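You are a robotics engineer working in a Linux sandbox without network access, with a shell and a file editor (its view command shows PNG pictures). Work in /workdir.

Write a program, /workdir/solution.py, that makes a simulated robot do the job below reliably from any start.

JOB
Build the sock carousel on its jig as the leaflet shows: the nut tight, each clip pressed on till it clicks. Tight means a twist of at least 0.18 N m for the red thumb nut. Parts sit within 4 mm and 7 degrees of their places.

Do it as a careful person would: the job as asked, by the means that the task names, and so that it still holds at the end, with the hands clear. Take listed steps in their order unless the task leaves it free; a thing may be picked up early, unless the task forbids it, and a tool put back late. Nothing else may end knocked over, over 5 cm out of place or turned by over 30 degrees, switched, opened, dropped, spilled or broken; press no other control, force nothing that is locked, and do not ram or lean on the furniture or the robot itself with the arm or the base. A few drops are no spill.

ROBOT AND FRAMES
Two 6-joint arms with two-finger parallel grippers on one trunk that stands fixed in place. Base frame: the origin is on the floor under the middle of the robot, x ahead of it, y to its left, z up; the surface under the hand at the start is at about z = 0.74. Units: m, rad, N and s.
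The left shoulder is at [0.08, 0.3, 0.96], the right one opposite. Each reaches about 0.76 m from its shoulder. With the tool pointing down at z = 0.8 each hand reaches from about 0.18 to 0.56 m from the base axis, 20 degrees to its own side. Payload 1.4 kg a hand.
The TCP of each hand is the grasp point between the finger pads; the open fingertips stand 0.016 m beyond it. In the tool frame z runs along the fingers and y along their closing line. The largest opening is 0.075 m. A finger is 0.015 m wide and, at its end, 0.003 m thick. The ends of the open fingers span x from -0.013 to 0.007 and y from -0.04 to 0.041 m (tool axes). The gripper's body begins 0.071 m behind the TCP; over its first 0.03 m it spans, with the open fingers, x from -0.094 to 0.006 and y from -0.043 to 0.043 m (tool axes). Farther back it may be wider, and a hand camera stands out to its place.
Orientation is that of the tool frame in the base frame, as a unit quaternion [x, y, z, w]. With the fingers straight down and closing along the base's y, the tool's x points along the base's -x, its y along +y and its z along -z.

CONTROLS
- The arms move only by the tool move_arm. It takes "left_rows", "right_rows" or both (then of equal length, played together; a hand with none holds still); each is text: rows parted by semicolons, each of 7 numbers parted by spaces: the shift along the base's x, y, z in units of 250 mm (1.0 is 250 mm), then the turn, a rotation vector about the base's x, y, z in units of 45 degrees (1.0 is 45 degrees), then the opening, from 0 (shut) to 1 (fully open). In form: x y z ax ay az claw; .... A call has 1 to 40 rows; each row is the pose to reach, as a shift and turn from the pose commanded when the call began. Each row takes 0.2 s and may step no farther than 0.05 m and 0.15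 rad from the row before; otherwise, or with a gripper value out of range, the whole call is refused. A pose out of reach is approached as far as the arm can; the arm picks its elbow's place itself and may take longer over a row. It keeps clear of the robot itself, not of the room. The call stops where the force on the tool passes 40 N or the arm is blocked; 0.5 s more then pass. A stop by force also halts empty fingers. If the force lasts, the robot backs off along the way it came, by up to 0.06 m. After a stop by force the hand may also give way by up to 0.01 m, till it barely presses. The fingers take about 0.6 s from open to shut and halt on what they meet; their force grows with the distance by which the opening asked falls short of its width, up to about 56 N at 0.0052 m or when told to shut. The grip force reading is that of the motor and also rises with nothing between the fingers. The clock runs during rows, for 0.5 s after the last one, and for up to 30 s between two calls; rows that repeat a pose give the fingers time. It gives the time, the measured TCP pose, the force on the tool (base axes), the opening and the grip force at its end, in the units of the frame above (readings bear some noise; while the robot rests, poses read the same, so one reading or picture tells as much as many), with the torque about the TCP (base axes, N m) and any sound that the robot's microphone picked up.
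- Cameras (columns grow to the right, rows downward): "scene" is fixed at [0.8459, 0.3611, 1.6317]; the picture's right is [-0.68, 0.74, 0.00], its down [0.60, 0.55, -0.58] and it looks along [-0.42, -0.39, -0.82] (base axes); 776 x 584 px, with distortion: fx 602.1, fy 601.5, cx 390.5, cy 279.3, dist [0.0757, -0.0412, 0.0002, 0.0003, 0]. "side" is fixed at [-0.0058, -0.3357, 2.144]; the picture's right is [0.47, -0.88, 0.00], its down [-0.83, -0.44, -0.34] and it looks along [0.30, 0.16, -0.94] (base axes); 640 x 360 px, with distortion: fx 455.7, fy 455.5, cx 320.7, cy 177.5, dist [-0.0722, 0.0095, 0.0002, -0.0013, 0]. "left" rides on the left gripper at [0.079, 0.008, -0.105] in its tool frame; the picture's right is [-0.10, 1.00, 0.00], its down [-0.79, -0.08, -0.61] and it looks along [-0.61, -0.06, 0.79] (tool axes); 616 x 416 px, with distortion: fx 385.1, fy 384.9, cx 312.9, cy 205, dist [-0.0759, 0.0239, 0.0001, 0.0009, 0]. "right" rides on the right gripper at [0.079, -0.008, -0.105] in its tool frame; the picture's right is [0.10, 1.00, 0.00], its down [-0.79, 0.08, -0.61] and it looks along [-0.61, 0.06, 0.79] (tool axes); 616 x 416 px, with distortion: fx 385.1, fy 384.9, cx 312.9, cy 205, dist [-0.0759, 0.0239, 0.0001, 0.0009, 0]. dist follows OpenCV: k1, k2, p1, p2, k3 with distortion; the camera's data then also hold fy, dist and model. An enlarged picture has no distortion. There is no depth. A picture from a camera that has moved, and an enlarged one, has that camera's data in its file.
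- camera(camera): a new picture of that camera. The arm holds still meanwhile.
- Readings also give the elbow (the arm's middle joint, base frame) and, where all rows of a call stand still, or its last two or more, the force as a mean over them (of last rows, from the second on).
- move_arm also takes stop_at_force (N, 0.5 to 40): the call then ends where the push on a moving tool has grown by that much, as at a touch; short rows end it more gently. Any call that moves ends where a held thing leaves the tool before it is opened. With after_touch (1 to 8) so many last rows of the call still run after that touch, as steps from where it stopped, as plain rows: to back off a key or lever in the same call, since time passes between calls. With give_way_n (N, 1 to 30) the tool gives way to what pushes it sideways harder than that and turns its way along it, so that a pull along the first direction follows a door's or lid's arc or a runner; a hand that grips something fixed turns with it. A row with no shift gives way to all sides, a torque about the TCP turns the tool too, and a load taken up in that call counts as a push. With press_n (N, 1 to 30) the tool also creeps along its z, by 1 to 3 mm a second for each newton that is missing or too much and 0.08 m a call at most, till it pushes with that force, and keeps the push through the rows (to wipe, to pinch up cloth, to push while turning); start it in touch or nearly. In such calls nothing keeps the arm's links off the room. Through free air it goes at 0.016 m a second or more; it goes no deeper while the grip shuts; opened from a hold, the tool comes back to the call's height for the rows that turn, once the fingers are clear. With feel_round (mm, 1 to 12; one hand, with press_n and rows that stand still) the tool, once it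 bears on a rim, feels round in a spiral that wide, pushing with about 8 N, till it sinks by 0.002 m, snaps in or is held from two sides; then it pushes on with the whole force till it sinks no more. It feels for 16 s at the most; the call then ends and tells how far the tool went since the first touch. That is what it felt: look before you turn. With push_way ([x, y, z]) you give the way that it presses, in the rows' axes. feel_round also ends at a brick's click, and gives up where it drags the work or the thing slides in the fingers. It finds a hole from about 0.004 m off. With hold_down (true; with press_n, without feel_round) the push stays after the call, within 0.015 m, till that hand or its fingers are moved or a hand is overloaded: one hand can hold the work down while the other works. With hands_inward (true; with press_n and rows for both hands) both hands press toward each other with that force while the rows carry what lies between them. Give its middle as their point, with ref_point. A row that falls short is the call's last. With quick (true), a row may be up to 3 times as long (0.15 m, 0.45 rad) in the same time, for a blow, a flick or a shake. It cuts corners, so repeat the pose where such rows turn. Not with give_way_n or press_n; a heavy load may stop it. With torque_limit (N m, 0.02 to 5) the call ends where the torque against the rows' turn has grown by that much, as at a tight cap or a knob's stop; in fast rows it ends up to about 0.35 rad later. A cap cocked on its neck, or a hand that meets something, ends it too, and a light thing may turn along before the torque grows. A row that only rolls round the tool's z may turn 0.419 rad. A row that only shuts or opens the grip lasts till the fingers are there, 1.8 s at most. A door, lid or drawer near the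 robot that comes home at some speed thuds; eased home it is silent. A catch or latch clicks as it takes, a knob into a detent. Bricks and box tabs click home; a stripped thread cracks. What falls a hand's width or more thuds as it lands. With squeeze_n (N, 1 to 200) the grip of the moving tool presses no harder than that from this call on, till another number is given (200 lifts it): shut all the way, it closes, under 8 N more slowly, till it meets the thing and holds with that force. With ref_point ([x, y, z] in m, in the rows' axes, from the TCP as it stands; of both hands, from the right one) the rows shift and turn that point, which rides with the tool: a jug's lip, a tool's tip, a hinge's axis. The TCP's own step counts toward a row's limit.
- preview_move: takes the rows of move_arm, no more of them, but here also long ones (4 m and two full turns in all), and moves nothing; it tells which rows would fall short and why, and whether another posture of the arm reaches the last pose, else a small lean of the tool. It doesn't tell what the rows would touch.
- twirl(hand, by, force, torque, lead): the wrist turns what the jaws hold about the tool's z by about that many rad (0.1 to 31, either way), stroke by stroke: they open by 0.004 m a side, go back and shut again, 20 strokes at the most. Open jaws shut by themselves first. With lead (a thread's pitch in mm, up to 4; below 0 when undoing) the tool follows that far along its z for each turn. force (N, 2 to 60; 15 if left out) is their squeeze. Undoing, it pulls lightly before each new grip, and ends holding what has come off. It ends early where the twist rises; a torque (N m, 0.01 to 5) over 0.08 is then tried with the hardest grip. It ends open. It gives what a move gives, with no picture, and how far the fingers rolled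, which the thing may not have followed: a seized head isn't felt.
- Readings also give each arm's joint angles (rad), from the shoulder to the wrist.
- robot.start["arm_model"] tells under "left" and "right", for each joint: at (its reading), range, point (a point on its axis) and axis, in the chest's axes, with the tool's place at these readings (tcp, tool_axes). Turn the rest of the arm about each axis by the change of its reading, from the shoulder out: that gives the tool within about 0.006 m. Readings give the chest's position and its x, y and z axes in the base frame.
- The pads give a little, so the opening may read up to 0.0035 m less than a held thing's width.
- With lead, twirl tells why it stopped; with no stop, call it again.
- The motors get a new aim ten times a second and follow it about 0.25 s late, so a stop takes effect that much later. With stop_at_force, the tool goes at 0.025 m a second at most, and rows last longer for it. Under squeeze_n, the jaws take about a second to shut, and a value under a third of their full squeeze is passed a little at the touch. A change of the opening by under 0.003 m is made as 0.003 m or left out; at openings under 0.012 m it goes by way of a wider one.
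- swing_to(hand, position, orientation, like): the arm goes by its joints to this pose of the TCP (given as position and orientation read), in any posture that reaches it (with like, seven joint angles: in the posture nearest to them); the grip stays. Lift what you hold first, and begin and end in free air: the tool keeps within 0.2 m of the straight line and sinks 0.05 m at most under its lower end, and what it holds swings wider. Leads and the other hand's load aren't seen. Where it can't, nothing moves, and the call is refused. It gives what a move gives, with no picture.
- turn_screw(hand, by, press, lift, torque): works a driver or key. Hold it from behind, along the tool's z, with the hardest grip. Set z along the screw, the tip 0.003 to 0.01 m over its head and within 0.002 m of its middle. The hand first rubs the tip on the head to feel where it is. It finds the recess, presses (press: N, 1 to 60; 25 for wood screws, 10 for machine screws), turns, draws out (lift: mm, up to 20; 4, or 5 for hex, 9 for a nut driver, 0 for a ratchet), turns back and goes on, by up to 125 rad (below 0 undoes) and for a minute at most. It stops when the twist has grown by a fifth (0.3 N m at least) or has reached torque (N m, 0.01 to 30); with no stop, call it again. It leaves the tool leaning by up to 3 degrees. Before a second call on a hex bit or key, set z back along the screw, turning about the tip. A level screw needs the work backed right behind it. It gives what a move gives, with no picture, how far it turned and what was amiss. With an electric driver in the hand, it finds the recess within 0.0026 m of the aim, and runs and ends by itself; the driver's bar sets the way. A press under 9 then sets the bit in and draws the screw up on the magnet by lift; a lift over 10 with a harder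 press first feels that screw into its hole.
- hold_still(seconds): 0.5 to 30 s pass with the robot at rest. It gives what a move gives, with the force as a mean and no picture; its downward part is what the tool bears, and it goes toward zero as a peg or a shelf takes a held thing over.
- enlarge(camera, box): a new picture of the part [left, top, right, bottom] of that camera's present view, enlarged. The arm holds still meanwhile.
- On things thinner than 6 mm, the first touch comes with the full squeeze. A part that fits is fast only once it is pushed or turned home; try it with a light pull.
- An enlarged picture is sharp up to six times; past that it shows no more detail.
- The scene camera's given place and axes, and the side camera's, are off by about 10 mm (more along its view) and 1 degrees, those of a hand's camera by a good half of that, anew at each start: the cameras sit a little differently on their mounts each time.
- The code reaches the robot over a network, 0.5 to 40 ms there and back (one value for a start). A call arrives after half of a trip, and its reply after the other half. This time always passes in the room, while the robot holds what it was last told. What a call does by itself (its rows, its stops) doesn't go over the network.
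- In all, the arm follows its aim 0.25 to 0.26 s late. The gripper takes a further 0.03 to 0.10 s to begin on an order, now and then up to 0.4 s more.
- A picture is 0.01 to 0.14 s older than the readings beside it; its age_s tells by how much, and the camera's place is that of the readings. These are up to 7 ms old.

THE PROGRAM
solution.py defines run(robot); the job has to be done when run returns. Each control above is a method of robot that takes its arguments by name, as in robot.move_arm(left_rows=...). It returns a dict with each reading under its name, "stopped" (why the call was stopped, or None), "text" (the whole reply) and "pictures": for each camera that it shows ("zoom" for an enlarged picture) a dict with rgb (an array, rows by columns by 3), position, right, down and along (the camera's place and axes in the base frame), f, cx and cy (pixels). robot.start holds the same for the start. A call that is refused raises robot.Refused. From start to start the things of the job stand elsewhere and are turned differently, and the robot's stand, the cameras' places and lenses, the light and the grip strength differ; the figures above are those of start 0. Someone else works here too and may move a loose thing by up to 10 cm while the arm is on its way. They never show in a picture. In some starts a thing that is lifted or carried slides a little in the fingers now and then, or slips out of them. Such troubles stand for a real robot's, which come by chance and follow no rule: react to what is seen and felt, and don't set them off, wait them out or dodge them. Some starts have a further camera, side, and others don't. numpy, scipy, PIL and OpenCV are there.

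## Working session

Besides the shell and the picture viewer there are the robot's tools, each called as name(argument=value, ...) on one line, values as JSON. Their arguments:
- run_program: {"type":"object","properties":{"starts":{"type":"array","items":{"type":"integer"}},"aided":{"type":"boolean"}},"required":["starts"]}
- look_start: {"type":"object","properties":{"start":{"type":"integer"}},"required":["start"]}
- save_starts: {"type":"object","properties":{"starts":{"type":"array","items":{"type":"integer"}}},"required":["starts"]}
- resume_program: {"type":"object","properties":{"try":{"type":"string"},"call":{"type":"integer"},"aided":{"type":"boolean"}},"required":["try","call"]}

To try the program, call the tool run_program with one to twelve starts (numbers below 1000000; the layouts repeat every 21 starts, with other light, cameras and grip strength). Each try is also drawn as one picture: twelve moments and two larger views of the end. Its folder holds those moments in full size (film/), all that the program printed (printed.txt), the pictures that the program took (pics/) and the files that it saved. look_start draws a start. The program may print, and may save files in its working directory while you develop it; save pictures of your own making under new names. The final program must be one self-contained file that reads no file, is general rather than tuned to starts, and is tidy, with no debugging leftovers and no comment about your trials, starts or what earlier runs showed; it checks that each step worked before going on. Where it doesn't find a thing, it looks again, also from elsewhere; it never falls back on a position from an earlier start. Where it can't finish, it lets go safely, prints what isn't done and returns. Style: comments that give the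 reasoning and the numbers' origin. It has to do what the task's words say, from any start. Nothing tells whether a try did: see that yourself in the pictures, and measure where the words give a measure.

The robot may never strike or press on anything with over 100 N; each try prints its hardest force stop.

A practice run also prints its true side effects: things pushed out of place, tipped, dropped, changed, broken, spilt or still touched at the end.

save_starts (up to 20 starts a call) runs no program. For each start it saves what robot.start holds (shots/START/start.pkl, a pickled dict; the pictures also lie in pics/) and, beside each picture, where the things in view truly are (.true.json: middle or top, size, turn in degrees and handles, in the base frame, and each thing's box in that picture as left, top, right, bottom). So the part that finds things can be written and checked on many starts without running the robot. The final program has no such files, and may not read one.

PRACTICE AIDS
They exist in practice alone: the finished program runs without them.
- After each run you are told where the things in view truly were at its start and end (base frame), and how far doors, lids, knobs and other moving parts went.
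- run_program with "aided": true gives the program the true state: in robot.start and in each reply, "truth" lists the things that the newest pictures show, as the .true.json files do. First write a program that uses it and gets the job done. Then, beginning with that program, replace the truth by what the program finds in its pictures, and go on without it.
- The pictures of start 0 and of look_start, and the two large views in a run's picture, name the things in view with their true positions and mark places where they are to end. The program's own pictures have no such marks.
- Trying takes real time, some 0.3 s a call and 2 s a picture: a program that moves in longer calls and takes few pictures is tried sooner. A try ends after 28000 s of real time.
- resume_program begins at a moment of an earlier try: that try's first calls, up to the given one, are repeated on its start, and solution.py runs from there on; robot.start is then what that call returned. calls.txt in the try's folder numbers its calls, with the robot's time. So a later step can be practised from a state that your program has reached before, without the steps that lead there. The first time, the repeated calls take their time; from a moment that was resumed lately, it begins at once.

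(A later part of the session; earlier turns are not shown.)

View /workdir/v/a.png

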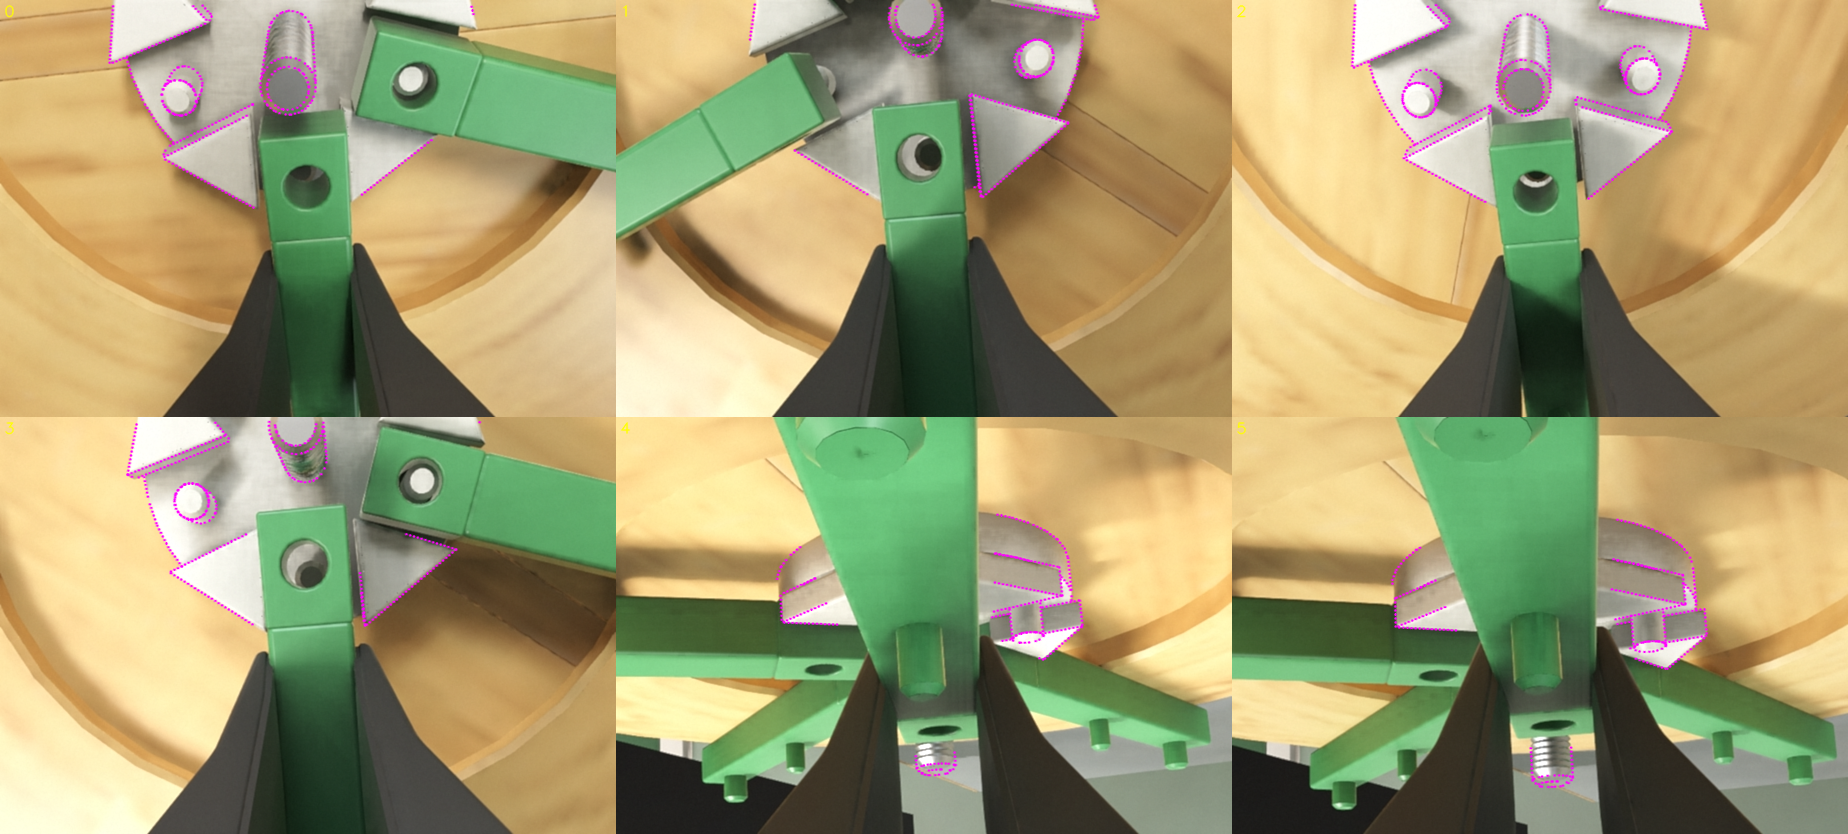

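```bash
cd /workdir && ls && wc -l src/*.py *.py
```

```text
G.pkl
__pycache__
alltruth.pkl
ba1.pkl
ba1.py
ba2.py
ba3.py
build.py
cal0.pkl
cal1.py
cal2.py
cal8.pkl
core.py
det.py
dev.py
fing.pkl
fing.py
fing2.py
kin0.py
kin1.pkl
kin1.py
kin2.py
kin3.py
layout.pkl
montage.py
parts.pkl
pics
rec.py
ref1.py
runs
s2.pkl
shots
solution.py
src
start0
stats.py
t.py
top0.py
v
xl.py
    94 src/10_base.py
    71 src/20_shape.py
   213 src/30_view.py
   218 src/40_arm.py
   139 src/45_things.py
    78 src/50_find.py
    81 src/55_room.py
   125 src/60_hand.py
   249 src/70_cell.py
   206 src/75_parts.py
   166 src/80_plan.py
   172 src/85_handle.py
    67 src/90_build.py
    46 ba1.py
    17 ba2.py
    37 ba3.py
     3 build.py
    28 cal1.py
    17 cal2.py
  1879 core.py
    29 det.py
    68 dev.py
    20 fing.py
    28 fing2.py
    29 kin0.py
    31 kin1.py
    30 kin2.py
    30 kin3.py
    15 montage.py
    24 rec.py
    33 ref1.py
    18 solution.py
    24 stats.py
    16 t.py
    20 top0.py
    90 xl.py
  4411 total
```

```bash
cd /workdir && cat src/10_base.py src/20_shape.py src/30_view.py
```

```text
import copy
import functools
from types import SimpleNamespace

import cv2
import numpy as np
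from scipy.optimize import linear_sum_assignment
from scipy.spatial import ConvexHull
from scipy.spatial.transform import Rotation

MM = 0.001
DEG = np.pi / 180
X, Y, Z = np.eye(3)


# ---------------------------------------------------------------- poses (4 x 4 matrices)

def rot(vector):
    return cv2.Rodrigues(np.asarray(vector, float))[0]


def rotvec(matrix):
    return Rotation.from_matrix(matrix[:3, :3]).as_rotvec()


def pose(position=(0, 0, 0), rotation=None):
    t = np.eye(4)
    t[:3, 3] = position
    if rotation is not None:
        t[:3, :3] = rotation
    return t


def shift(x=0.0, y=0.0, z=0.0):
    return pose((x, y, z))


def turn(axis, angle):
    return pose(rotation=rot(np.asarray(axis) * angle))


def inv(t):
    return pose(-t[:3, :3].T @ t[:3, 3], t[:3, :3].T)


def apply(t, points):
    return np.asarray(points) @ t[:3, :3].T + t[:3, 3]


def twist(v):
    """The pose made of a shift v[:3] and a rotation vector v[3:]."""
    return pose(v[:3], rot(v[3:]))


def untwist(t):
    return np.r_[t[:3, 3], rotvec(t)]


def nudge(t, v):
    """t shifted by v[:3] and turned about its own origin by v[3:], both in the outer axes."""
    return pose(t[:3, 3] + v[:3], rot(v[3:]) @ t[:3, :3])


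def gap(a, b):
    """The nudge that takes pose a to pose b."""
    return np.r_[b[:3, 3] - a[:3, 3], rotvec(b[:3, :3] @ a[:3, :3].T)]


def unit(v):
    return v / max(np.linalg.norm(v), 1e-12)


def norm(v):
    return float(np.linalg.norm(v))


def wrap(angle, period=2 * np.pi):
    return (angle + period / 2) % period - period / 2


def heading(v):
    return np.arctan2(v[1], v[0])


def grid_of(*axes):
    return np.stack(np.meshgrid(*axes, indexing="ij"), -1).reshape(-1, len(axes))


def ramp(value, low, high):
    return np.clip((value - low) / (high - low), 0, 1)


def angle_between(a, b):
    return np.arccos(np.clip(unit(a) @ unit(b), -1, 1))


# ---------------------------------------------------------------- shapes

class Shape:
    """A rigid thing made of convex pieces, with the edges that a picture of it shows.

    A piece is a cloud of corners. A mark is a closed line drawn on a face (the mouth of a
    hole), given with that face's normal. tint is the mix of a picture's tones in which the
    thing outdoes all that may be behind it."""

    def __init__(self, pieces, marks=(), tint=None):
        self.corners, self.planes, self.tint = [], [], tint
        edges, normals, sharp = [], [], []
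        count = 0
        for piece in pieces:
            hull = ConvexHull(piece)
            # Where two pieces share their corners they meet in a seam, which doesn't show.
            shared = [np.isclose(piece[:, None], other).all(axis=2).any(axis=1) for other in pieces if other is not piece]
            self.planes.append(np.unique(hull.equations.round(7), axis=0))
            for i, face in enumerate(hull.simplices):
                for k, j in enumerate(hull.neighbors[i]):
                    bend = hull.equations[i, :3] @ hull.equations[j, :3]
                    ends = np.delete(face, k)
                    if j > i and bend < 0.99999 and not any(s[ends].all() for s in shared):
                        edges.append(ends + count)
                        normals.append(hull.equations[[i, j], :3])
                        sharp.append(bend < np.cos(35 * DEG))
            self.corners.append(piece)
            count += len(piece)
        self.pieces = list(self.corners)
        for line, normal in marks:
            for i in range(len(line)):
                edges.append([count + i, count + (i + 1) % len(line)])
                normals.append([normal, normal])
                sharp.append(True)
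            self.corners.append(line)
            count += len(line)
        self.corners = np.vstack(self.corners)
        self.edges, self.normals, self.sharp = np.array(edges), np.array(normals), np.array(sharp)

    def hides(self, eye, points, margin=0.0):
        """Which points lie behind or within the shape as seen from eye (all in its frame)."""
        hidden = np.zeros(len(points), bool)
        rays = points - eye
        for planes in self.planes:
            out = planes[:, :3] @ eye + planes[:, 3] - margin
            rate = rays @ planes[:, :3].T
            cut = -out / np.where(np.abs(rate) < 1e-12, 1e-12, rate)
            enter = np.where(rate < 0, cut, 0).max(axis=1)
            leave = np.where(rate >= 0, cut, 1).min(axis=1)
            hidden |= enter < np.minimum(leave, 1)
        return hidden


def circle(radius, z, x=0.0, y=0.0, n=20):
    a = np.arange(n) * 2 * np.pi / n
    return np.c_[x + radius * np.cos(a), y + radius * np.sin(a), np.full(n, z)] * MM


def post(radius, z0, z1, x=0.0, y=0.0, n=20, chamfer=0.0):
    rings = [circle(radius, z0, x, y, n), circle(radius, z1 - chamfer, x, y, n)]
    return np.vstack(rings + ([circle(radius - chamfer, z1, x, y, n)] if chamfer else []))


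def prism(outline, z0, z1):
    return np.array([(x, y, z) for z in (z0, z1) for x, y in outline], float) * MM


def block(x0, x1, y0, y1, z0, z1):
    return prism([(x0, y0), (x1, y0), (x1, y1), (x0, y1)], z0, z1)


# ---------------------------------------------------------------- pictures and edge fitting

class View:
    """A picture without distortion. The camera's frame has x right, y down, z along the view."""

    def __init__(self, picture, camera=None):
        self.camera, self.q, self.terms = camera, None, None
        self.rgb = np.ascontiguousarray(picture["rgb"])
        self.f, self.centre = picture["f"], np.array([picture["cx"], picture["cy"]])
        if "dist" in picture:
            k = np.array([[self.f, 0, self.centre[0]], [0, picture["fy"], self.centre[1]], [0, 0, 1]])
            even = k.copy()
            even[1, 1] = self.f
            maps = cv2.initUndistortRectifyMap(k, np.array(picture["dist"], float), None, even,
                                               self.rgb.shape[1::-1], cv2.CV_32FC1)
            self.rgb = cv2.remap(self.rgb, *maps, cv2.INTER_CUBIC, borderMode=cv2.BORDER_REPLICATE)
        axes = np.array([picture["right"], picture["down"], picture["along"]]).T
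        self.given = pose(picture["position"], Rotation.from_matrix(axes).as_matrix())
        self.pose = self.given
        self.size = np.array(self.rgb.shape[1::-1])
        # On a log scale an edge is as strong in shadow as in light. Colour counts more than
        # brightness, since shadows have edges in brightness alone.
        r, g, b = np.log(cv2.GaussianBlur(self.rgb.astype(np.float32), (0, 0), 0.8) + 12).transpose(2, 0, 1)
        self.tones = np.dstack([(r + g + b) / 3, 1.2 * (r - g), 0.9 * (r + g) / 2 - 0.9 * b])
        self.known_slopes = {}

    def slopes(self, blur):
        """The products of the tones' slopes along x and y, from which a step's height in any direction follows."""
        if blur not in self.known_slopes:
            image = cv2.GaussianBlur(self.tones, (0, 0), 0.8 * blur)
            dx, dy = (cv2.Sobel(image, -1, *d) * (blur / 4) for d in ((1, 0), (0, 1)))
            self.known_slopes[blur] = np.dstack([np.einsum("ijk,ijk->ij", a, b) for a, b in ((dx, dx), (dx, dy), (dy, dy))])
        return self.known_slopes[blur]

    def balance(self):
        """The colour cast, as the commonest tint of what is seen of the grey table."""
        uv = self.project(grid_of(np.arange(0.25, 0.65, 0.01), np.arange(-0.5, 0.6, 0.01), [TABLE]))
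        light, *tint = sample(self.tones, uv[self.inside(uv)][:, None])[:, 0].T
        tint = np.array(tint).T[(light > np.log(70)) & (np.abs(tint).max(axis=0) < 0.45)]
        if len(tint) < 50:
            return np.zeros(3, np.float32)
        middle = np.median(tint, axis=0)
        for width in (0.15, 0.1, 0.06):
            weight = np.exp(-((tint - middle) ** 2).sum(axis=1) / width ** 2) + 1e-9
            middle = weight @ tint / weight.sum()
        return np.r_[0, middle].astype(np.float32)

    def without_picture(self):
        return SimpleNamespace(camera=self.camera, q=self.q, terms=self.terms, given=self.given)

    def pixels(self, points):
        """Pixels of points given in the camera's frame."""
        return points[..., :2] / np.maximum(points[..., 2:], 1e-3) * self.f + self.centre

    def project(self, points):
        return self.pixels(apply(inv(self.pose), points))

    def inside(self, uv, margin=0):
        return np.all((uv >= margin) & (uv <= self.size - 1 - margin), axis=-1)

    def rays(self, uv):
        xy = (np.asarray(uv, float) - self.centre) / self.f
        return np.concatenate([xy, np.ones_like(xy[..., :1])], axis=-1) @ self.pose[:3, :3].T

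    def on_level(self, uv, z):
        rays = self.rays(uv)
        return self.pose[:3, 3] + rays * (z - self.pose[2, 3]) / rays[..., 2:]


def sample(image, uv):
    uv = np.asarray(uv, np.float32)
    flat = uv.reshape(len(uv), -1, 2)
    out = cv2.remap(image, flat[..., 0], flat[..., 1], cv2.INTER_LINEAR, borderMode=cv2.BORDER_REPLICATE)
    return out.reshape(uv.shape[:-1] + image.shape[2:])


class Edges:
    """Points on the visible edges of a shape, and the steps in the picture that lie near them.

    seen is the shape's pose in the camera's frame; blockers are (shape, pose in that frame,
    margin) of things that may stand in the way."""

    def __init__(self, view, shape, seen, blockers=(), spacing=5.0):
        self.view = view
        eye = inv(seen)[:3, 3]
        a, b = shape.corners[shape.edges].transpose(1, 0, 2)
        facing = np.einsum("ekj,ej->ek", shape.normals, eye - a) > 0
        outline = facing[:, 0] != facing[:, 1]
        shown = np.flatnonzero(outline | (shape.sharp & facing.any(axis=1)))
        ua, ub = view.pixels(apply(seen, a[shown])), view.pixels(apply(seen, b[shown]))
        ends = np.cumsum(np.minimum(np.linalg.norm(ub - ua, axis=1), 2000.0))
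        at = np.arange(spacing / 2, ends[-1], spacing)
        k = np.searchsorted(ends, at)
        starts = np.r_[0, ends[:-1]]
        share = (at - starts[k]) / (ends[k] - starts[k])
        edge = shown[k]
        points = a[edge] + share[:, None] * (b - a)[edge]
        along = (ub - ua)[k] / np.linalg.norm((ub - ua)[k], axis=1, keepdims=True)
        keep = view.inside(view.pixels(apply(seen, points)), 4)
        keep[keep] = ~shape.hides(eye, points[keep], -0.08 * MM)
        for other, where, margin in blockers:
            back = inv(where)
            keep[keep] = ~other.hides(back[:3, 3], apply(back @ seen, points[keep]), margin)
        self.edge, self.share, self.points = edge[keep], share[keep], points[keep]
        self.outline = outline[self.edge]
        self.along = along[keep]
        self.across = self.along[:, ::-1] * [-1, 1]
        self.uv = view.pixels(apply(seen, self.points))
        # On the silhouette, the side on which the thing lies (1 or -1 along across); elsewhere 0.
        self.inward, self.tint = np.zeros(len(self)), shape.tint
        if shape.tint is not None:
            aside = np.c_[self.across, 0 * self.inward] * 0.6 * MM
            for side in (1, -1):
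                self.inward += side * shape.hides(eye, apply(inv(seen), 2 * (apply(seen, self.points) + side * aside)))

    def __len__(self):
        return len(self.points)

    def search(self, reach):
        """Finds the three strongest steps within reach pixels across each point's edge."""
        steps = np.arange(-reach - 2, reach + 3)
        uv = (self.uv[:, None, None] + steps[:, None, None] * self.across[:, None, None]
              + np.array([-1.5, 0, 1.5])[:, None] * self.along[:, None, None])
        strip = sample(self.view.tones, uv).mean(axis=2)
        slope = np.linalg.norm(strip[:, 2:] - strip[:, :-2], axis=2)
        if self.tint is not None:
            # On the silhouette only a step into the thing's colour counts, not a shadow or a highlight.
            rise = (strip[:, 2:] - strip[:, :-2]) @ self.tint * self.inward[:, None]
            slope = np.where(self.inward[:, None] != 0, np.minimum(slope, 2.5 * np.maximum(rise, 0)), slope)
        before, here, after = slope[:, :-2], slope[:, 1:-1], slope[:, 2:]
        peaks = np.where((here >= before) & (here > after), here, 0)
        best = np.argsort(-peaks, axis=1)[:, :3]
        before, here, after, peaks = (np.take_along_axis(v, best, 1) for v in (before, here, after, peaks))
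        fine = np.clip(0.5 * (after - before) / np.maximum(2 * here - before - after, 1e-9), -0.5, 0.5)
        self.found = (self.uv * self.across).sum(axis=1)[:, None] + best - reach + fine
        # Grain makes steps of up to about 0.03; one of 0.15 is a sure edge.
        self.strength = np.clip((peaks - 0.03) / 0.12, 0, 1)
        return self

    def offsets(self, seen):
        return (self.view.pixels(apply(seen, self.points)) * self.across).sum(axis=1)

    def match(self, seen, width):
        """Each point's distance to its likeliest step, and the weight that it deserves."""
        miss = self.found - self.offsets(seen)[:, None]
        weight = self.strength / (1 + (miss / width) ** 2) ** 2
        best = weight.argmax(axis=1)[:, None]
        return np.take_along_axis(miss, best, 1)[:, 0], np.take_along_axis(weight, best, 1)[:, 0]

    def best_move(self, moves, rates, blur):
        """The move that lays most points on steps running their way, and a score up to 1.
        rates tells how far each point goes in the picture for each of a move's numbers."""
        pick = slice(None, None, len(self) // 300 + 1)
        uv = self.uv[pick, None] + moves @ rates[pick]
        xx, xy, yy = sample(self.view.slopes(blur), uv).transpose(2, 0, 1)
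        nx, ny = self.across[pick].T[:, :, None]
        across = np.maximum(xx * nx * nx + 2 * xy * nx * ny + yy * ny * ny, 0)
        fit = np.sqrt(across) - 0.7 * np.sqrt(np.maximum(xx + yy - across, 0))
        score = (np.clip(fit, -0.05, 0.2) * self.view.inside(uv)).mean(axis=0) / 0.2
        return moves[score.argmax()], score.max()

    def best_shift(self, reach):
        """The best shift in the picture, up to reach pixels."""
        coarse = max(1, int(reach / 20))
        steps = np.arange(-reach, reach + 1, coarse)
        return self.best_move(grid_of(steps, steps), np.tile(np.eye(2), (len(self), 1, 1)), coarse)


def search_edges(view, shape, place, blockers, moves, step):
    """Tries a lattice of small moves, step metres apart, where a fit might stick half way."""
    seen = place(np.zeros(moves.shape[1]))
    edges = Edges(view, shape, seen, blockers, 2.5)
    if len(edges) < 8:
        return 0 * moves[0], 0.0
    rates = np.stack([view.pixels(apply(place(s), edges.points)) - edges.uv for s in np.eye(moves.shape[1]) * 1e-5], 1) * 1e5
    return edges.best_move(moves, rates, max(1, round(0.6 * step * view.f / norm(seen[:3, 3]))))


def fit_edges(targets, spread, schedule=(12, 6, 3), spacing=5.0):
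    """Finds the parameters that lay shapes on the edges of pictures.

    A target is (view, shape, place, blockers), where place(v) is the shape's pose in the
    camera's frame for parameters v. spread is the standard deviation of each parameter before
    the pictures were seen, or their covariance. schedule lists the search widths in pixels.
    Returns v, its covariance and, for each target, the share of edge points that were matched."""
    spread = np.asarray(spread, float)
    prior = np.linalg.inv(spread) if spread.ndim == 2 else np.diag(spread ** -2)
    v = np.zeros(len(prior))
    steps = np.eye(len(v)) * 1e-5
    info, scores = prior, [0.0] * len(targets)
    for reach in schedule:
        sets = []
        for k, (view, shape, place, blockers) in enumerate(targets):
            seen = place(v)
            edges = Edges(view, shape, seen, blockers, max(spacing, reach / 2))
            scores[k] = 0.0
            if len(edges) >= 8:
                here = edges.offsets(seen)
                rates = np.array([edges.offsets(place(v + s)) - here for s in steps]).T * 1e5
                sets.append((k, edges.search(reach), place, rates))
        for width in np.maximum(reach * np.array([0.7, 0.5, 0.35, 0.25]), 0.9):
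            info, pull = prior.copy(), -prior @ v
            for k, edges, place, rates in sets:
                miss, weight = edges.match(place(v), width)
                scores[k] = float(weight.mean())
                # Neighbouring points share their errors: they count as good to 1.5 widths each.
                weight = weight / (1.5 * width) ** 2
                info += rates.T @ (rates * weight[:, None])
                pull += rates.T @ (miss * weight)
            v = v + np.linalg.solve(info, pull)
    return v, np.linalg.inv(info), scores
```

```bash
cd /workdir && cat src/40_arm.py src/45_things.py src/50_find.py
```

```text
# ---------------------------------------------------------------- the arms and their calibration

SIDE = {"left": 1, "right": -1}
# Joint ranges, link lengths and offsets are those of robot.start["arm_model"].
LOW = np.array([-2.583, -1.536, 0.035, -1.536, 0.035, -2.059])
HIGH = np.array([3.019, 2.059, 3.054, 1.536, 3.107, 2.059])
UPRIGHT = np.array([0, 0, 1, 1, 1, 0]) * np.pi / 2
UPPER_ARM, FOREARM, FOREARM_KINK = 0.264, np.hypot(0.245, 0.06), np.arctan2(0.06, 0.245)
WRIST, TOOL_LENGTH, TOOL_OFFSET = 0.074, 0.1663, 0.044
DOWN = np.diag([-1.0, 1.0, -1.0])
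# A hand's camera in its tool frame, as the pictures' data give it.
MOUNT = {"left": twist(np.array([78.75, 7.95, -105.1, -495.8, -547.0, 1602.3]) * MM),
         "right": twist(np.array([79.4, -8.1, -104.8, -534.2, -484.0, 1415.9]) * MM)}


def arm_base(hand):
    return np.array([0.06, 0.3 * SIDE[hand], 0.96])


def chain(hand, q):
    """The tool's pose, and a point on each joint's axis and that axis, at joint angles q."""
    s = SIDE[hand]
    out = np.array([np.cos(q[0]), -s * np.sin(q[0]), 0])
    side = np.array([-out[1], out[0], 0])

    def lean(angle):
        return np.sin(angle) * out + np.cos(angle) * Z

    pitch = q[1] + q[2] + q[3]
    ahead, wrist_axis = lean(pitch), lean(pitch - np.pi / 2)
    shoulder = arm_base(hand) + 0.02 * out
    elbow = shoulder + UPPER_ARM * lean(q[1])
    knuckle = elbow + FOREARM * lean(q[1] + q[2] - FOREARM_KINK)
    wrist = knuckle + WRIST * ahead
    swing, roll = s * (q[4] - np.pi / 2), -s * q[5]
    z = np.cos(swing) * ahead + np.sin(swing) * side
    across = np.cos(swing) * side - np.sin(swing) * ahead
    x = -np.cos(roll) * wrist_axis + np.sin(roll) * across
    y = np.sin(roll) * wrist_axis + np.cos(roll) * across
    tool = pose(wrist + TOOL_LENGTH * z + TOOL_OFFSET * x, np.array([x, y, z]).T)
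    return (tool, np.array([arm_base(hand), shoulder, elbow, knuckle, wrist, wrist]),
            np.array([-s * Z, side, side, side, s * wrist_axis, -s * z]))


def forward(hand, q):
    return chain(hand, q)[0]


def inverse(hand, tool):
    """The joint angles for a tool pose, or for many, elbow up; NaN where the arm is too short."""
    s = SIDE[hand]
    x, z = tool[..., :3, 0], tool[..., :3, 2]
    wrist = tool[..., :3, 3] - TOOL_LENGTH * z - TOOL_OFFSET * x - arm_base(hand)
    azimuth = np.arctan2(wrist[..., 1], wrist[..., 0])

    def split(v):
        return (v[..., 0] * np.cos(azimuth) + v[..., 1] * np.sin(azimuth),
                v[..., 1] * np.cos(azimuth) - v[..., 0] * np.sin(azimuth), v[..., 2])

    (x_out, x_side, x_up), (z_out, z_side, z_up), (out, _, up) = split(x), split(z), split(wrist)
    pitch = np.arctan2(z_out, z_up) % (2 * np.pi)
    sin, cos = np.sin(pitch), np.cos(pitch)
    r, h = out - 0.02 - WRIST * sin, up - WRIST * cos
    d = np.hypot(r, h)
    d = np.where((d > 0.05) & (d < UPPER_ARM + FOREARM), d, np.nan)
    shoulder = np.arctan2(r, h) - np.arccos((UPPER_ARM ** 2 + d * d - FOREARM ** 2) / (2 * UPPER_ARM * d))
    elbow = np.arccos((d * d - UPPER_ARM ** 2 - FOREARM ** 2) / (2 * UPPER_ARM * FOREARM)) + FOREARM_KINK
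    swing = np.arcsin(np.clip(z_side, -1, 1))
    roll = np.arctan2(np.cos(swing) * x_side - np.sin(swing) * (sin * x_out + cos * x_up), cos * x_out - sin * x_up)
    return np.stack([-s * azimuth, shoulder, elbow, pitch - shoulder - elbow, np.pi / 2 + s * swing, -s * roll], -1)


def jacobian(hand, q, point=None):
    """How a point that rides on the tool shifts, and the tool turns, for each joint."""
    tool, points, axes = chain(hand, q)
    return np.vstack([np.cross(axes, (tool[:3, 3] if point is None else point) - points).T, axes.T])


def gravity(hand, q):
    """The joints' torques from the arm's own weight, with masses guessed from its size."""
    tool, points, axes = chain(hand, q)
    centres = np.array([points[0], *((points[1:4] + points[2:5]) / 2), points[5], apply(tool, [-0.044, 0, -0.09])])
    masses = np.triu(np.tile([0, 1.4, 1.0, 0.45, 0.4, 0.7], (6, 1)))
    lever = masses @ centres - masses.sum(axis=1)[:, None] * points
    return 9.81 * (lever[:, 0] * axes[:, 1] - lever[:, 1] * axes[:, 0])


def cross_matrix(v):
    return np.array([[0, -v[2], v[1]], [v[2], 0, -v[0]], [-v[1], v[0], 0]])


def moved_with(origin, point):
    """The nudge at point that goes with a nudge of a rigid body at origin."""
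    m = np.eye(6)
    m[:3, 3:] = -cross_matrix(point - origin)
    return m


def both(rotation):
    return np.kron(np.eye(2), rotation[:3, :3])


class Calibration:
    """Where the arms, the cameras and the jig truly are, fitted to all pictures of the jig.

    An arm has three sets of unknowns: its joints' errors, the place of its base and the place
    of its camera. A joint's true angle is its reading plus five terms: an offset, a sag with the
    load, a slack that the load takes up, a slack that trails the last motion, and a scale error."""

    JOINT_MEAN = np.array([[0, 0, 0, 0, 0, 0], [0, 0.02, 0, 0.4, 0.2, 0], [0, 0, 0, 0, 0.1, 0],
                           [-0.13, -0.02, 0, -0.02, -0.08, -0.25], [0, 0, 0, 0, 0, 0]]) * DEG
    JOINT_SPREAD = np.array([[0.5, 0.5, 0.5, 3.5, 2.5, 4], [0.01, 0.05, 0.1, 0.4, 0.4, 0.01],
                             [0.01, 0.01, 0.01, 0.1, 0.1, 0.01], [0.06, 0.03, 0.05, 0.05, 0.05, 0.15],
                             [0.2, 0.2, 0.2, 0.2, 0.2, 0.15]]) * DEG
    # What these terms leave unexplained in one posture, as joint angles.
    LEFT_OVER = np.array([0.06, 0.04, 0.04, 0.08, 0.08, 0.12]) * DEG
    SLOTS = {"left": slice(0, 42), "right": slice(42, 84), "scene": slice(84, 90), "side": slice(90, 96),
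             "jig": slice(96, 102)}

    def __init__(self):
        hand_mean = np.r_[self.JOINT_MEAN.ravel(), np.zeros(12)]
        hand_spread = np.r_[self.JOINT_SPREAD.ravel(), [20 * MM] * 3, [0.6 * DEG] * 3, [5 * MM] * 3, [0.6 * DEG] * 3]
        fixed_spread = [10 * MM, 10 * MM, 20 * MM] + [1 * DEG] * 3
        self.mean = np.r_[hand_mean, hand_mean, np.zeros(18)]
        # The jig stands level on the table; its place on it is open.
        spread = np.r_[hand_spread, hand_spread, fixed_spread, fixed_spread, 0.05, 0.05, 1e-5, 1e-5, 1e-5, 1.0]
        self.prior = np.diag(spread ** -2)
        # The fingertips lie only some millimetres from their reading, though they lean by
        # degrees: in an ordinary posture, an arm's errors nearly cancel at the TCP.
        for hand, side in SIDE.items():
            usual = pose((0.4, 0.25 * side, 0.85), DOWN)
            rates, first = np.zeros((3, len(spread))), self.SLOTS[hand].start
            rates[:, first:first + 6] = jacobian(hand, inverse(hand, usual))[:3]
            rates[:, first + 30:first + 36] = moved_with(arm_base(hand), usual[:3, 3])[:3]
            self.prior += rates.T @ rates / (4 * MM) ** 2
        self.x = self.mean.copy()
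        self.covariance = np.linalg.inv(self.prior)
        self.jig_guess = np.eye(4)
        self.sightings = []

    @property
    def jig(self):
        return nudge(self.jig_guess, self.x[self.SLOTS["jig"]])

    @staticmethod
    def terms(hand, q, trail):
        load = gravity(hand, q)
        return np.array([np.ones(6), load, np.tanh(load / 0.05), trail, q - UPRIGHT])

    def error(self, hand, terms):
        return (self.x[self.SLOTS[hand]][:30].reshape(5, 6) * terms).sum(axis=0)

    def base(self, hand):
        return nudge(pose(arm_base(hand)), self.x[self.SLOTS[hand]][30:36]) @ pose(-arm_base(hand))

    def tool(self, hand, q, trail=np.zeros(6)):
        """The tool's true pose when the joints read q."""
        return self.base(hand) @ forward(hand, q + self.error(hand, self.terms(hand, q, trail)))

    def rough_joints(self, hand, tools):
        """What the joints read, but for sag and slack, when the tool truly has these poses."""
        return inverse(hand, inv(self.base(hand)) @ tools) - self.x[self.SLOTS[hand]][:6]

    def joints(self, hand, tool, trail=np.zeros(6)):
        """What the joints read when the tool truly has this pose."""
        rough = self.rough_joints(hand, tool)
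        return rough + self.x[self.SLOTS[hand]][:6] - self.error(hand, self.terms(hand, rough, trail))

    def mount(self, camera):
        error = twist(self.x[self.SLOTS[camera]][-6:])
        return MOUNT[camera] @ error if camera in MOUNT else error

    def camera(self, view):
        hand = view.camera
        if hand in MOUNT:
            return self.base(hand) @ forward(hand, view.q + self.error(hand, view.terms)) @ self.mount(hand)
        return view.given @ self.mount(hand)

    def predict(self, view, thing):
        """The pose of the jig or of the camera's own hand in the camera's frame, how it changes
        with the unknowns, and the covariance that the model leaves unexplained."""
        camera, jig = self.camera(view), self.jig
        rates, noise = np.zeros((6, len(self.x))), np.diag([0.2 * MM] * 3 + [0.05 * DEG] * 3) ** 2
        seen = inv(camera) @ jig if thing == "jig" else inv(self.mount(view.camera))
        slot = self.SLOTS[view.camera]
        rates[:, slot.stop - 6:slot.stop] = -moved_with(np.zeros(3), seen[:3, 3])
        if thing == "jig":
            rates[:, self.SLOTS["jig"]] = both(camera.T)
            if view.camera in MOUNT:
                joints = -both(camera.T) @ jacobian(view.camera, view.q, jig[:3, 3])
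                rates[:, slot.start:slot.start + 30] = np.tile(joints, 5) * view.terms.ravel()
                rates[:, slot.start + 30:slot.start + 36] = -both(camera.T) @ moved_with(arm_base(view.camera), jig[:3, 3])
                noise += joints @ np.diag(self.LEFT_OVER ** 2) @ joints.T
        return seen, rates, noise

    def expect(self, view, thing):
        """That pose, and the covariance of its error."""
        seen, rates, noise = self.predict(view, thing)
        return seen, noise + rates @ self.covariance @ rates.T

    def add(self, view, thing, seen, covariance):
        self.sightings.append((view.without_picture(), thing, seen, covariance))
        for _ in range(3 if len(self.sightings) < 20 else 1):
            info = self.prior.copy()
            pull = info @ (self.mean - self.x)
            for view, thing, seen, covariance in self.sightings:
                expected, rates, noise = self.predict(view, thing)
                miss = gap(expected, seen)
                weight = np.linalg.inv(covariance + noise)
                # A sighting that stays far from the rest is a wrong match: it counts for less.
                unsure = covariance + noise + rates @ self.covariance @ rates.T
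                weight /= 1 + (miss @ np.linalg.solve(unsure, miss) / 25) ** 2
                info += rates.T @ weight @ rates
                pull += rates.T @ weight @ miss
            self.x += np.linalg.solve(info, pull)
        self.covariance = np.linalg.inv(info)


# ---------------------------------------------------------------- the things, measured from pictures (mm)

TABLE = 0.74
JIG_TOP = TABLE + 80 * MM
SLOT_TURN = 72 * DEG
PIN_RADIUS = 21.0

# The jig's frame: the origin in the middle of the hub's plate, x along one of its five slots.
HUB = Shape([post(30, -7.5, 0, n=40), post(3.9, 0, 34.5)]
            + [apply(turn(Z, k * SLOT_TURN), post(3, 0, 9, PIN_RADIUS, n=16)) for k in range(5)]
            + [apply(turn(Z, (k + 0.5) * SLOT_TURN), prism([(14, 0), (29.8, 10.4), (29.8, -10.4)], 0, 5.6))
               for k in range(5)])
# The rim's edges are chamfered, and show 2 mm below its top.
RIM = Shape([post(128.2, -10.4, -2, n=96)], [(circle(65.9, -2, n=64), Z)])
STAND = Shape([post(100, -80, -10)])
SHELF = Shape([block(-90, 165, -437, 437, 817, 880)])

# The leaflet's frame: the origin under the middle of its lower edge, x away from the reader.
LEAFLET_LEAN = turn(Y, 30 * DEG)
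LEAFLET = Shape([apply(shift(z=8 * MM) @ LEAFLET_LEAN, block(0, 3, -210, 210, 0, 305))])
BOARD_TOP = 12.0
BOARD = Shape([block(-145, 145, -64, 64, 0, BOARD_TOP)])


def fingers(opening, top=5):
    """Both fingers in the tool's frame, down to their top-th section. A section gives its z, the
    x of the back edge, and the y of the inner face and of the outer face in front and behind."""
    sections = [(15, -4.5, 0.1, 2.8, 2.8), (2.4, -17.9, 0.4, 5, 4.5), (-12, -26.7, 0.7, 7.6, 7.7),
                (-27.2, -37.4, 1, 13.9, 14.6), (-46, -70, 1.3, 21.8, 18.4), (-56, -94, 1.5, 25.5, 22)][:top + 1]
    rings = [[(6.2, inner, z), (6.2, front, z), (back, inner, z), (back, behind, z)]
             for z, back, inner, front, behind in sections]
    return [(np.array(a + b) * MM + Y * opening / 2) * [1, side, 1] for side in (1, -1) for a, b in zip(rings, rings[1:])]


@functools.lru_cache(maxsize=None)
def hand_shape_mm(opening):
    return Shape(fingers(opening * MM) + [block(-94, 10, -65, 65, -100, -54)])


def hand_shape(opening):
    """The fingers and the gripper's front, as they stand in the way of their own camera."""
    return hand_shape_mm(round(opening / MM))


class Solid:
    """A box, or a cylinder along its z, that the robot keeps clear of. Sizes are in mm."""

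    def __init__(self, place, low, high, cylinder=False):
        low, high = np.array(low) * MM, np.array(high) * MM
        self.place, self.half, self.cylinder = place @ pose((low + high) / 2), (high - low) / 2, cylinder

    def at(self, place):
        return Solid(place @ self.place, -self.half / MM, self.half / MM, self.cylinder)

    def distance(self, points):
        p = np.abs((points - self.place[:3, 3]) @ self.place[:3, :3])
        if self.cylinder:
            a, b = np.hypot(p[..., 0], p[..., 1]) - self.half[0], p[..., 2] - self.half[2]
            return np.hypot(np.maximum(a, 0), np.maximum(b, 0)) + np.minimum(np.maximum(a, b), 0)
        a, b, c = np.moveaxis(p - self.half, -1, 0)
        outside = np.sqrt(np.maximum(a, 0) ** 2 + np.maximum(b, 0) ** 2 + np.maximum(c, 0) ** 2)
        return outside + np.minimum(np.maximum(np.maximum(a, b), c), 0)


def solid_box(x0, x1, y0, y1, z0, z1):
    return Solid(np.eye(4), (x0, y0, z0), (x1, y1, z1))


def solid_post(radius, z0, z1, x=0.0, y=0.0):
    return Solid(np.eye(4), (x - radius, y - radius, z0), (x + radius, y + radius, z1), True)


TINT = {"green": np.array([0, -1, 0]), "red": np.array([0, 1, -0.4]), "yellow": np.array([0, -0.6, 0.8]), "blue": np.array([0, -0.4, -0.9])}


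class Kind:
    """A kind of part. Its origin is the lower mouth of its hole, with z up as it is fitted."""

    def __init__(self, name, colour, count, shape, solids, rests):
        self.name, self.colour, self.count, self.shape, self.solids = name, colour, count, shape, solids
        self.low, self.high = shape.corners.min(axis=0), shape.corners.max(axis=0)
        self.middle = (self.low + self.high) / 2
        # Balls that stand for the part when it is carried: its corners, and points along its edges.
        ends = shape.corners[shape.edges]
        points = (ends[:, :1] + np.linspace(0, 1, 16)[:, None] * (ends[:, 1:] - ends[:, :1])).reshape(-1, 3)
        points = points[np.unique((points / (6 * MM)).round(), axis=0, return_index=True)[1]]
        self.balls = np.c_[points, np.zeros(len(points))]
        # Points spread through its body, where a picture has to show its colour.
        cloud = grid_of(*(np.linspace(a, b, max(5, int((b - a) / (3 * MM))) + 2)[1:-1] for a, b in zip(self.low, self.high)))
        inside = np.any([(cloud @ p[:, :3].T + p[:, 3]).max(axis=1) < -1 * MM for p in shape.planes], axis=0)
        self.body = cloud[inside][np.random.default_rng(0).permutation(inside.sum())[:60]]
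        # The ways it can rest on a level top: its middle over the origin, its length along x.
        self.rests = []
        for rest in rests:
            rest = rest @ pose(-self.middle)
            self.rests.append(shift(z=-apply(rest, shape.corners)[:, 2].min()) @ rest)
        self.length = np.eye(3)[np.argmax(self.high - self.low)]
        self.round = self.high[0] - self.low[0] == self.high[1] - self.low[1] > self.high[2]

    def stands(self, place):
        return abs(place[2, :3] @ self.length) > 0.85


def clip_kind(colour, length, socket, hole, half_width, sections):
    body = np.array([(a * half, b * half_width, z) for a in (1, -1) for b in (1, -1) for z, half in sections]) * MM
    shape = Shape([post(socket, 0, 9.9, n=24), body], [(circle(hole, 0), -Z)], TINT[colour])
    # Lying, it rests on its socket and near the tip of its jaws.
    return Kind(colour + " clip", colour, 5, shape,
                [solid_post(socket, 0, 10), solid_box(-sections[0][1], sections[0][1], -half_width, half_width, 10, length)],
                [turn(Y, 93 * DEG), turn(Y, 91 * DEG) @ turn(Z, 90 * DEG)])


ARM_TOP = 11.0
INNER_PEG, OUTER_PEG = 51.7, 102.6
ARM = Kind("arm", "green", 5,
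           Shape([block(-8.7, 115.3, -6.9, 6.9, 0, ARM_TOP), post(2.5, ARM_TOP, 19, INNER_PEG, n=16, chamfer=0.5),
                  post(3.5, ARM_TOP, 19, OUTER_PEG, n=16, chamfer=0.5)],
                 [(circle(3.5, ARM_TOP), Z), (circle(3.5, 0), -Z), (np.array([(8.9, -6.5, ARM_TOP), (8.9, 6.5, ARM_TOP)]) * MM, Z)], TINT["green"]),
           [solid_box(-9, 115, -7, 7, 0, ARM_TOP), solid_post(2.5, ARM_TOP, 20, INNER_PEG), solid_post(3.5, ARM_TOP, 20, OUTER_PEG)],
           [np.eye(4)])
DISC = Kind("clamp disc", "white", 1, Shape([post(28, 0, 4, n=40), post(12, 4, 12, n=32)], [(circle(4.5, 12), Z), (circle(4.5, 0), -Z)]),
            [solid_post(28, 0, 4), solid_post(12, 4, 12)], [np.eye(4)])
NUT = Kind("thumb nut", "red", 1, Shape([post(7.6, 0, 6, n=24), post(14, 6, 16, n=32)], [(circle(4.2, 16), Z), (circle(4.2, 0), -Z)], TINT["red"]),
           [solid_post(7.6, 0, 6), solid_post(14, 6, 16)], [np.eye(4)])
# A clip's x stands on its two flat faces; the sections give its z and half its thickness there.
YELLOW = clip_kind("yellow", 47, 6.5, 2.65, 5.85, [(12.9, 6.05), (39.6, 5.0), (47, 2.35)])
BLUE = clip_kind("blue", 56, 8.3, 3.7, 7.5, [(12.8, 7.7), (46.3, 6.4), (56, 3.1)])
CLIPS = [YELLOW, BLUE]
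KINDS = [ARM, DISC, NUT] + CLIPS

JIG_SOLIDS = [solid_post(130, -12, 0), solid_post(117, -80, -12), solid_post(31.5, 0, 6), solid_post(24, 0, 9), solid_post(4, 0, 35)]
LEAFLET_SOLIDS = [solid_box(0, 6, -215, 215, -10, 310).at(shift(z=8 * MM) @ LEAFLET_LEAN), solid_box(0, 190, -215, 215, 0, 10),
                  solid_box(90, 190, -150, 150, 0, 160)]
BOARD_SOLIDS = [solid_box(-145, 145, -64, 64, 0, BOARD_TOP)] + [solid_post(3.5, BOARD_TOP, 21, x, y)
                                                               for x in range(-116, 117, 58) for y in (-36, 36)]
# The robot's own shelf, and the mast that stands on it.
TRUNK_SOLIDS = [solid_box(-90, 165, -437, 437, 817, 880), solid_post(45, 880, 1800, -20)]


# ---------------------------------------------------------------- finding the fixed things

def find_rim(view):
    """The likeliest middle of the jig in a view, and a score that is near 1 for a clear sight.

    Seen from above at its height, the jig is a wooden ring round a grey hub."""
    cell = 4 * MM
    xs, ys = np.arange(0, 1.0, cell), np.arange(-0.8, 0.8, cell)
    uv = view.project(grid_of(xs, ys, [JIG_TOP])).reshape(len(xs), len(ys), 2)
    _, red, yellow = (sample(view.tones, np.clip(uv, -9, 9999)) - view.balance()).transpose(2, 0, 1)
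    # Wood is yellower than it is red; the floor's tiles are the other way round.
    wood = np.clip((yellow - 0.08) / 0.12, 0, 1) * np.clip((yellow - 0.75 * red) / 0.06, 0, 1) * (red > 0.02)
    wood = (wood * view.inside(uv)).astype(np.float32)
    radius = np.hypot(*np.mgrid[-42:43, -42:43]) * cell / MM

    def share(inner, outer):
        ring = ((radius >= inner) & (radius < outer)).astype(np.float32)
        return cv2.filter2D(wood, -1, ring / ring.sum(), borderType=cv2.BORDER_CONSTANT)

    score = share(40, 125) * (1 - share(0, 24)) * (1 - share(133, 160))
    i, j = np.unravel_index(score.argmax(), score.shape)
    return np.array([xs[i], ys[j], JIG_TOP]), float(score[i, j])


def outline_scores(view, corners, places, blur):
    """How well a flat outline lies on a picture's edges, for each place (x, y, heading)."""
    image = cv2.GaussianBlur(view.tones, (0, 0), blur)
    dx, dy = (cv2.Sobel(image, -1, *d) * blur / 4 for d in ((1, 0), (0, 1)))
    sides = np.roll(corners, -1, axis=0) - corners
    points = (corners[:, None] + np.linspace(0.06, 0.94, 8)[:, None] * sides[:, None]).reshape(-1, 3)
    ahead = points + np.repeat(sides, 8, axis=0) * 0.01
    scores = []
    for some in np.array_split(places, len(places) // 5000 + 1):
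        c, s = np.cos(some[:, 2:]), np.sin(some[:, 2:])
        uv, further = (view.project(np.stack([some[:, :1] + c * p[:, 0] - s * p[:, 1], some[:, 1:2] + s * p[:, 0] + c * p[:, 1],
                                              0 * c + p[:, 2]], -1)) for p in (points, ahead))
        tx, ty = ((further - uv) / np.linalg.norm(further - uv, axis=2, keepdims=True)).transpose(2, 0, 1)[..., None]
        gx, gy = sample(dx, np.clip(uv, -9, 9999)), sample(dy, np.clip(uv, -9, 9999))
        fit = np.linalg.norm(gx * ty - gy * tx, axis=2) - 2 * np.linalg.norm(gx * tx + gy * ty, axis=2)
        scores.append((np.clip(fit / 0.12, 0, 1) * view.inside(uv, 3)).mean(axis=1))
    return np.concatenate(scores)


def on_table(x, y, yaw):
    return pose((x, y, TABLE), rot(Z * yaw))


def find_flat(views, shape, corners, places):
    """The pose on the table, among places, at which the outline of a big flat thing fits best."""
    scores = sum(outline_scores(v, corners + TABLE * Z, places, 2.5) for v in views)
    guess = on_table(*places[scores.argmax()])
    # Each camera's own error counts as a further shift of the thing in its view.
    targets = [(v, shape, lambda x, v=v, k=k: inv(v.pose) @ nudge(guess, np.r_[x[:2] + x[3 + 2 * k:5 + 2 * k], 0, 0, 0, x[2]]), ())
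               for k, v in enumerate(views)]
    x, _, matched = fit_edges(targets, [0.01, 0.01, 0.05] + [s for v in views for s in [MM if v.camera in MOUNT else 8 * MM] * 2], (10, 6, 3))
    return nudge(guess, np.r_[x[:2], 0, 0, 0, x[2]]), max(matched)


def round_jig(jig, distances, bearings, turns):
    """Places at these distances and bearings from the jig, turned from their bearing by turns."""
    d, bearing, off = grid_of(distances, bearings, turns).T
    return np.c_[jig[0] + d * np.cos(bearing), jig[1] + d * np.sin(bearing), bearing + off]


def find_leaflet(views, jig):
    """The leaflet stands beyond the jig and faces the robot."""
    corners = apply(shift(z=8 * MM) @ LEAFLET_LEAN, np.array([(0, -210, 0), (0, 210, 0), (0, 210, 305), (0, -210, 305)]) * MM)
    places = round_jig(jig, np.arange(0.17, 0.42, 0.008), np.arange(-70, 71, 2) * DEG, np.arange(-36, 37, 2) * DEG)
    return find_flat(views, LEAFLET, corners, places)


def find_board(views, jig):
    """The peg board lies beside the jig, with a long side toward it."""
    corners = np.array([(-145, -64, 10), (145, -64, 10), (145, 64, 10), (-145, 64, 10)]) * MM
    places = round_jig(jig, np.arange(0.2, 0.4, 0.008), np.arange(-160, -19, 1.6) * DEG, np.arange(60, 121, 3) * DEG)
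    return find_flat(views, BOARD, corners, places)
```

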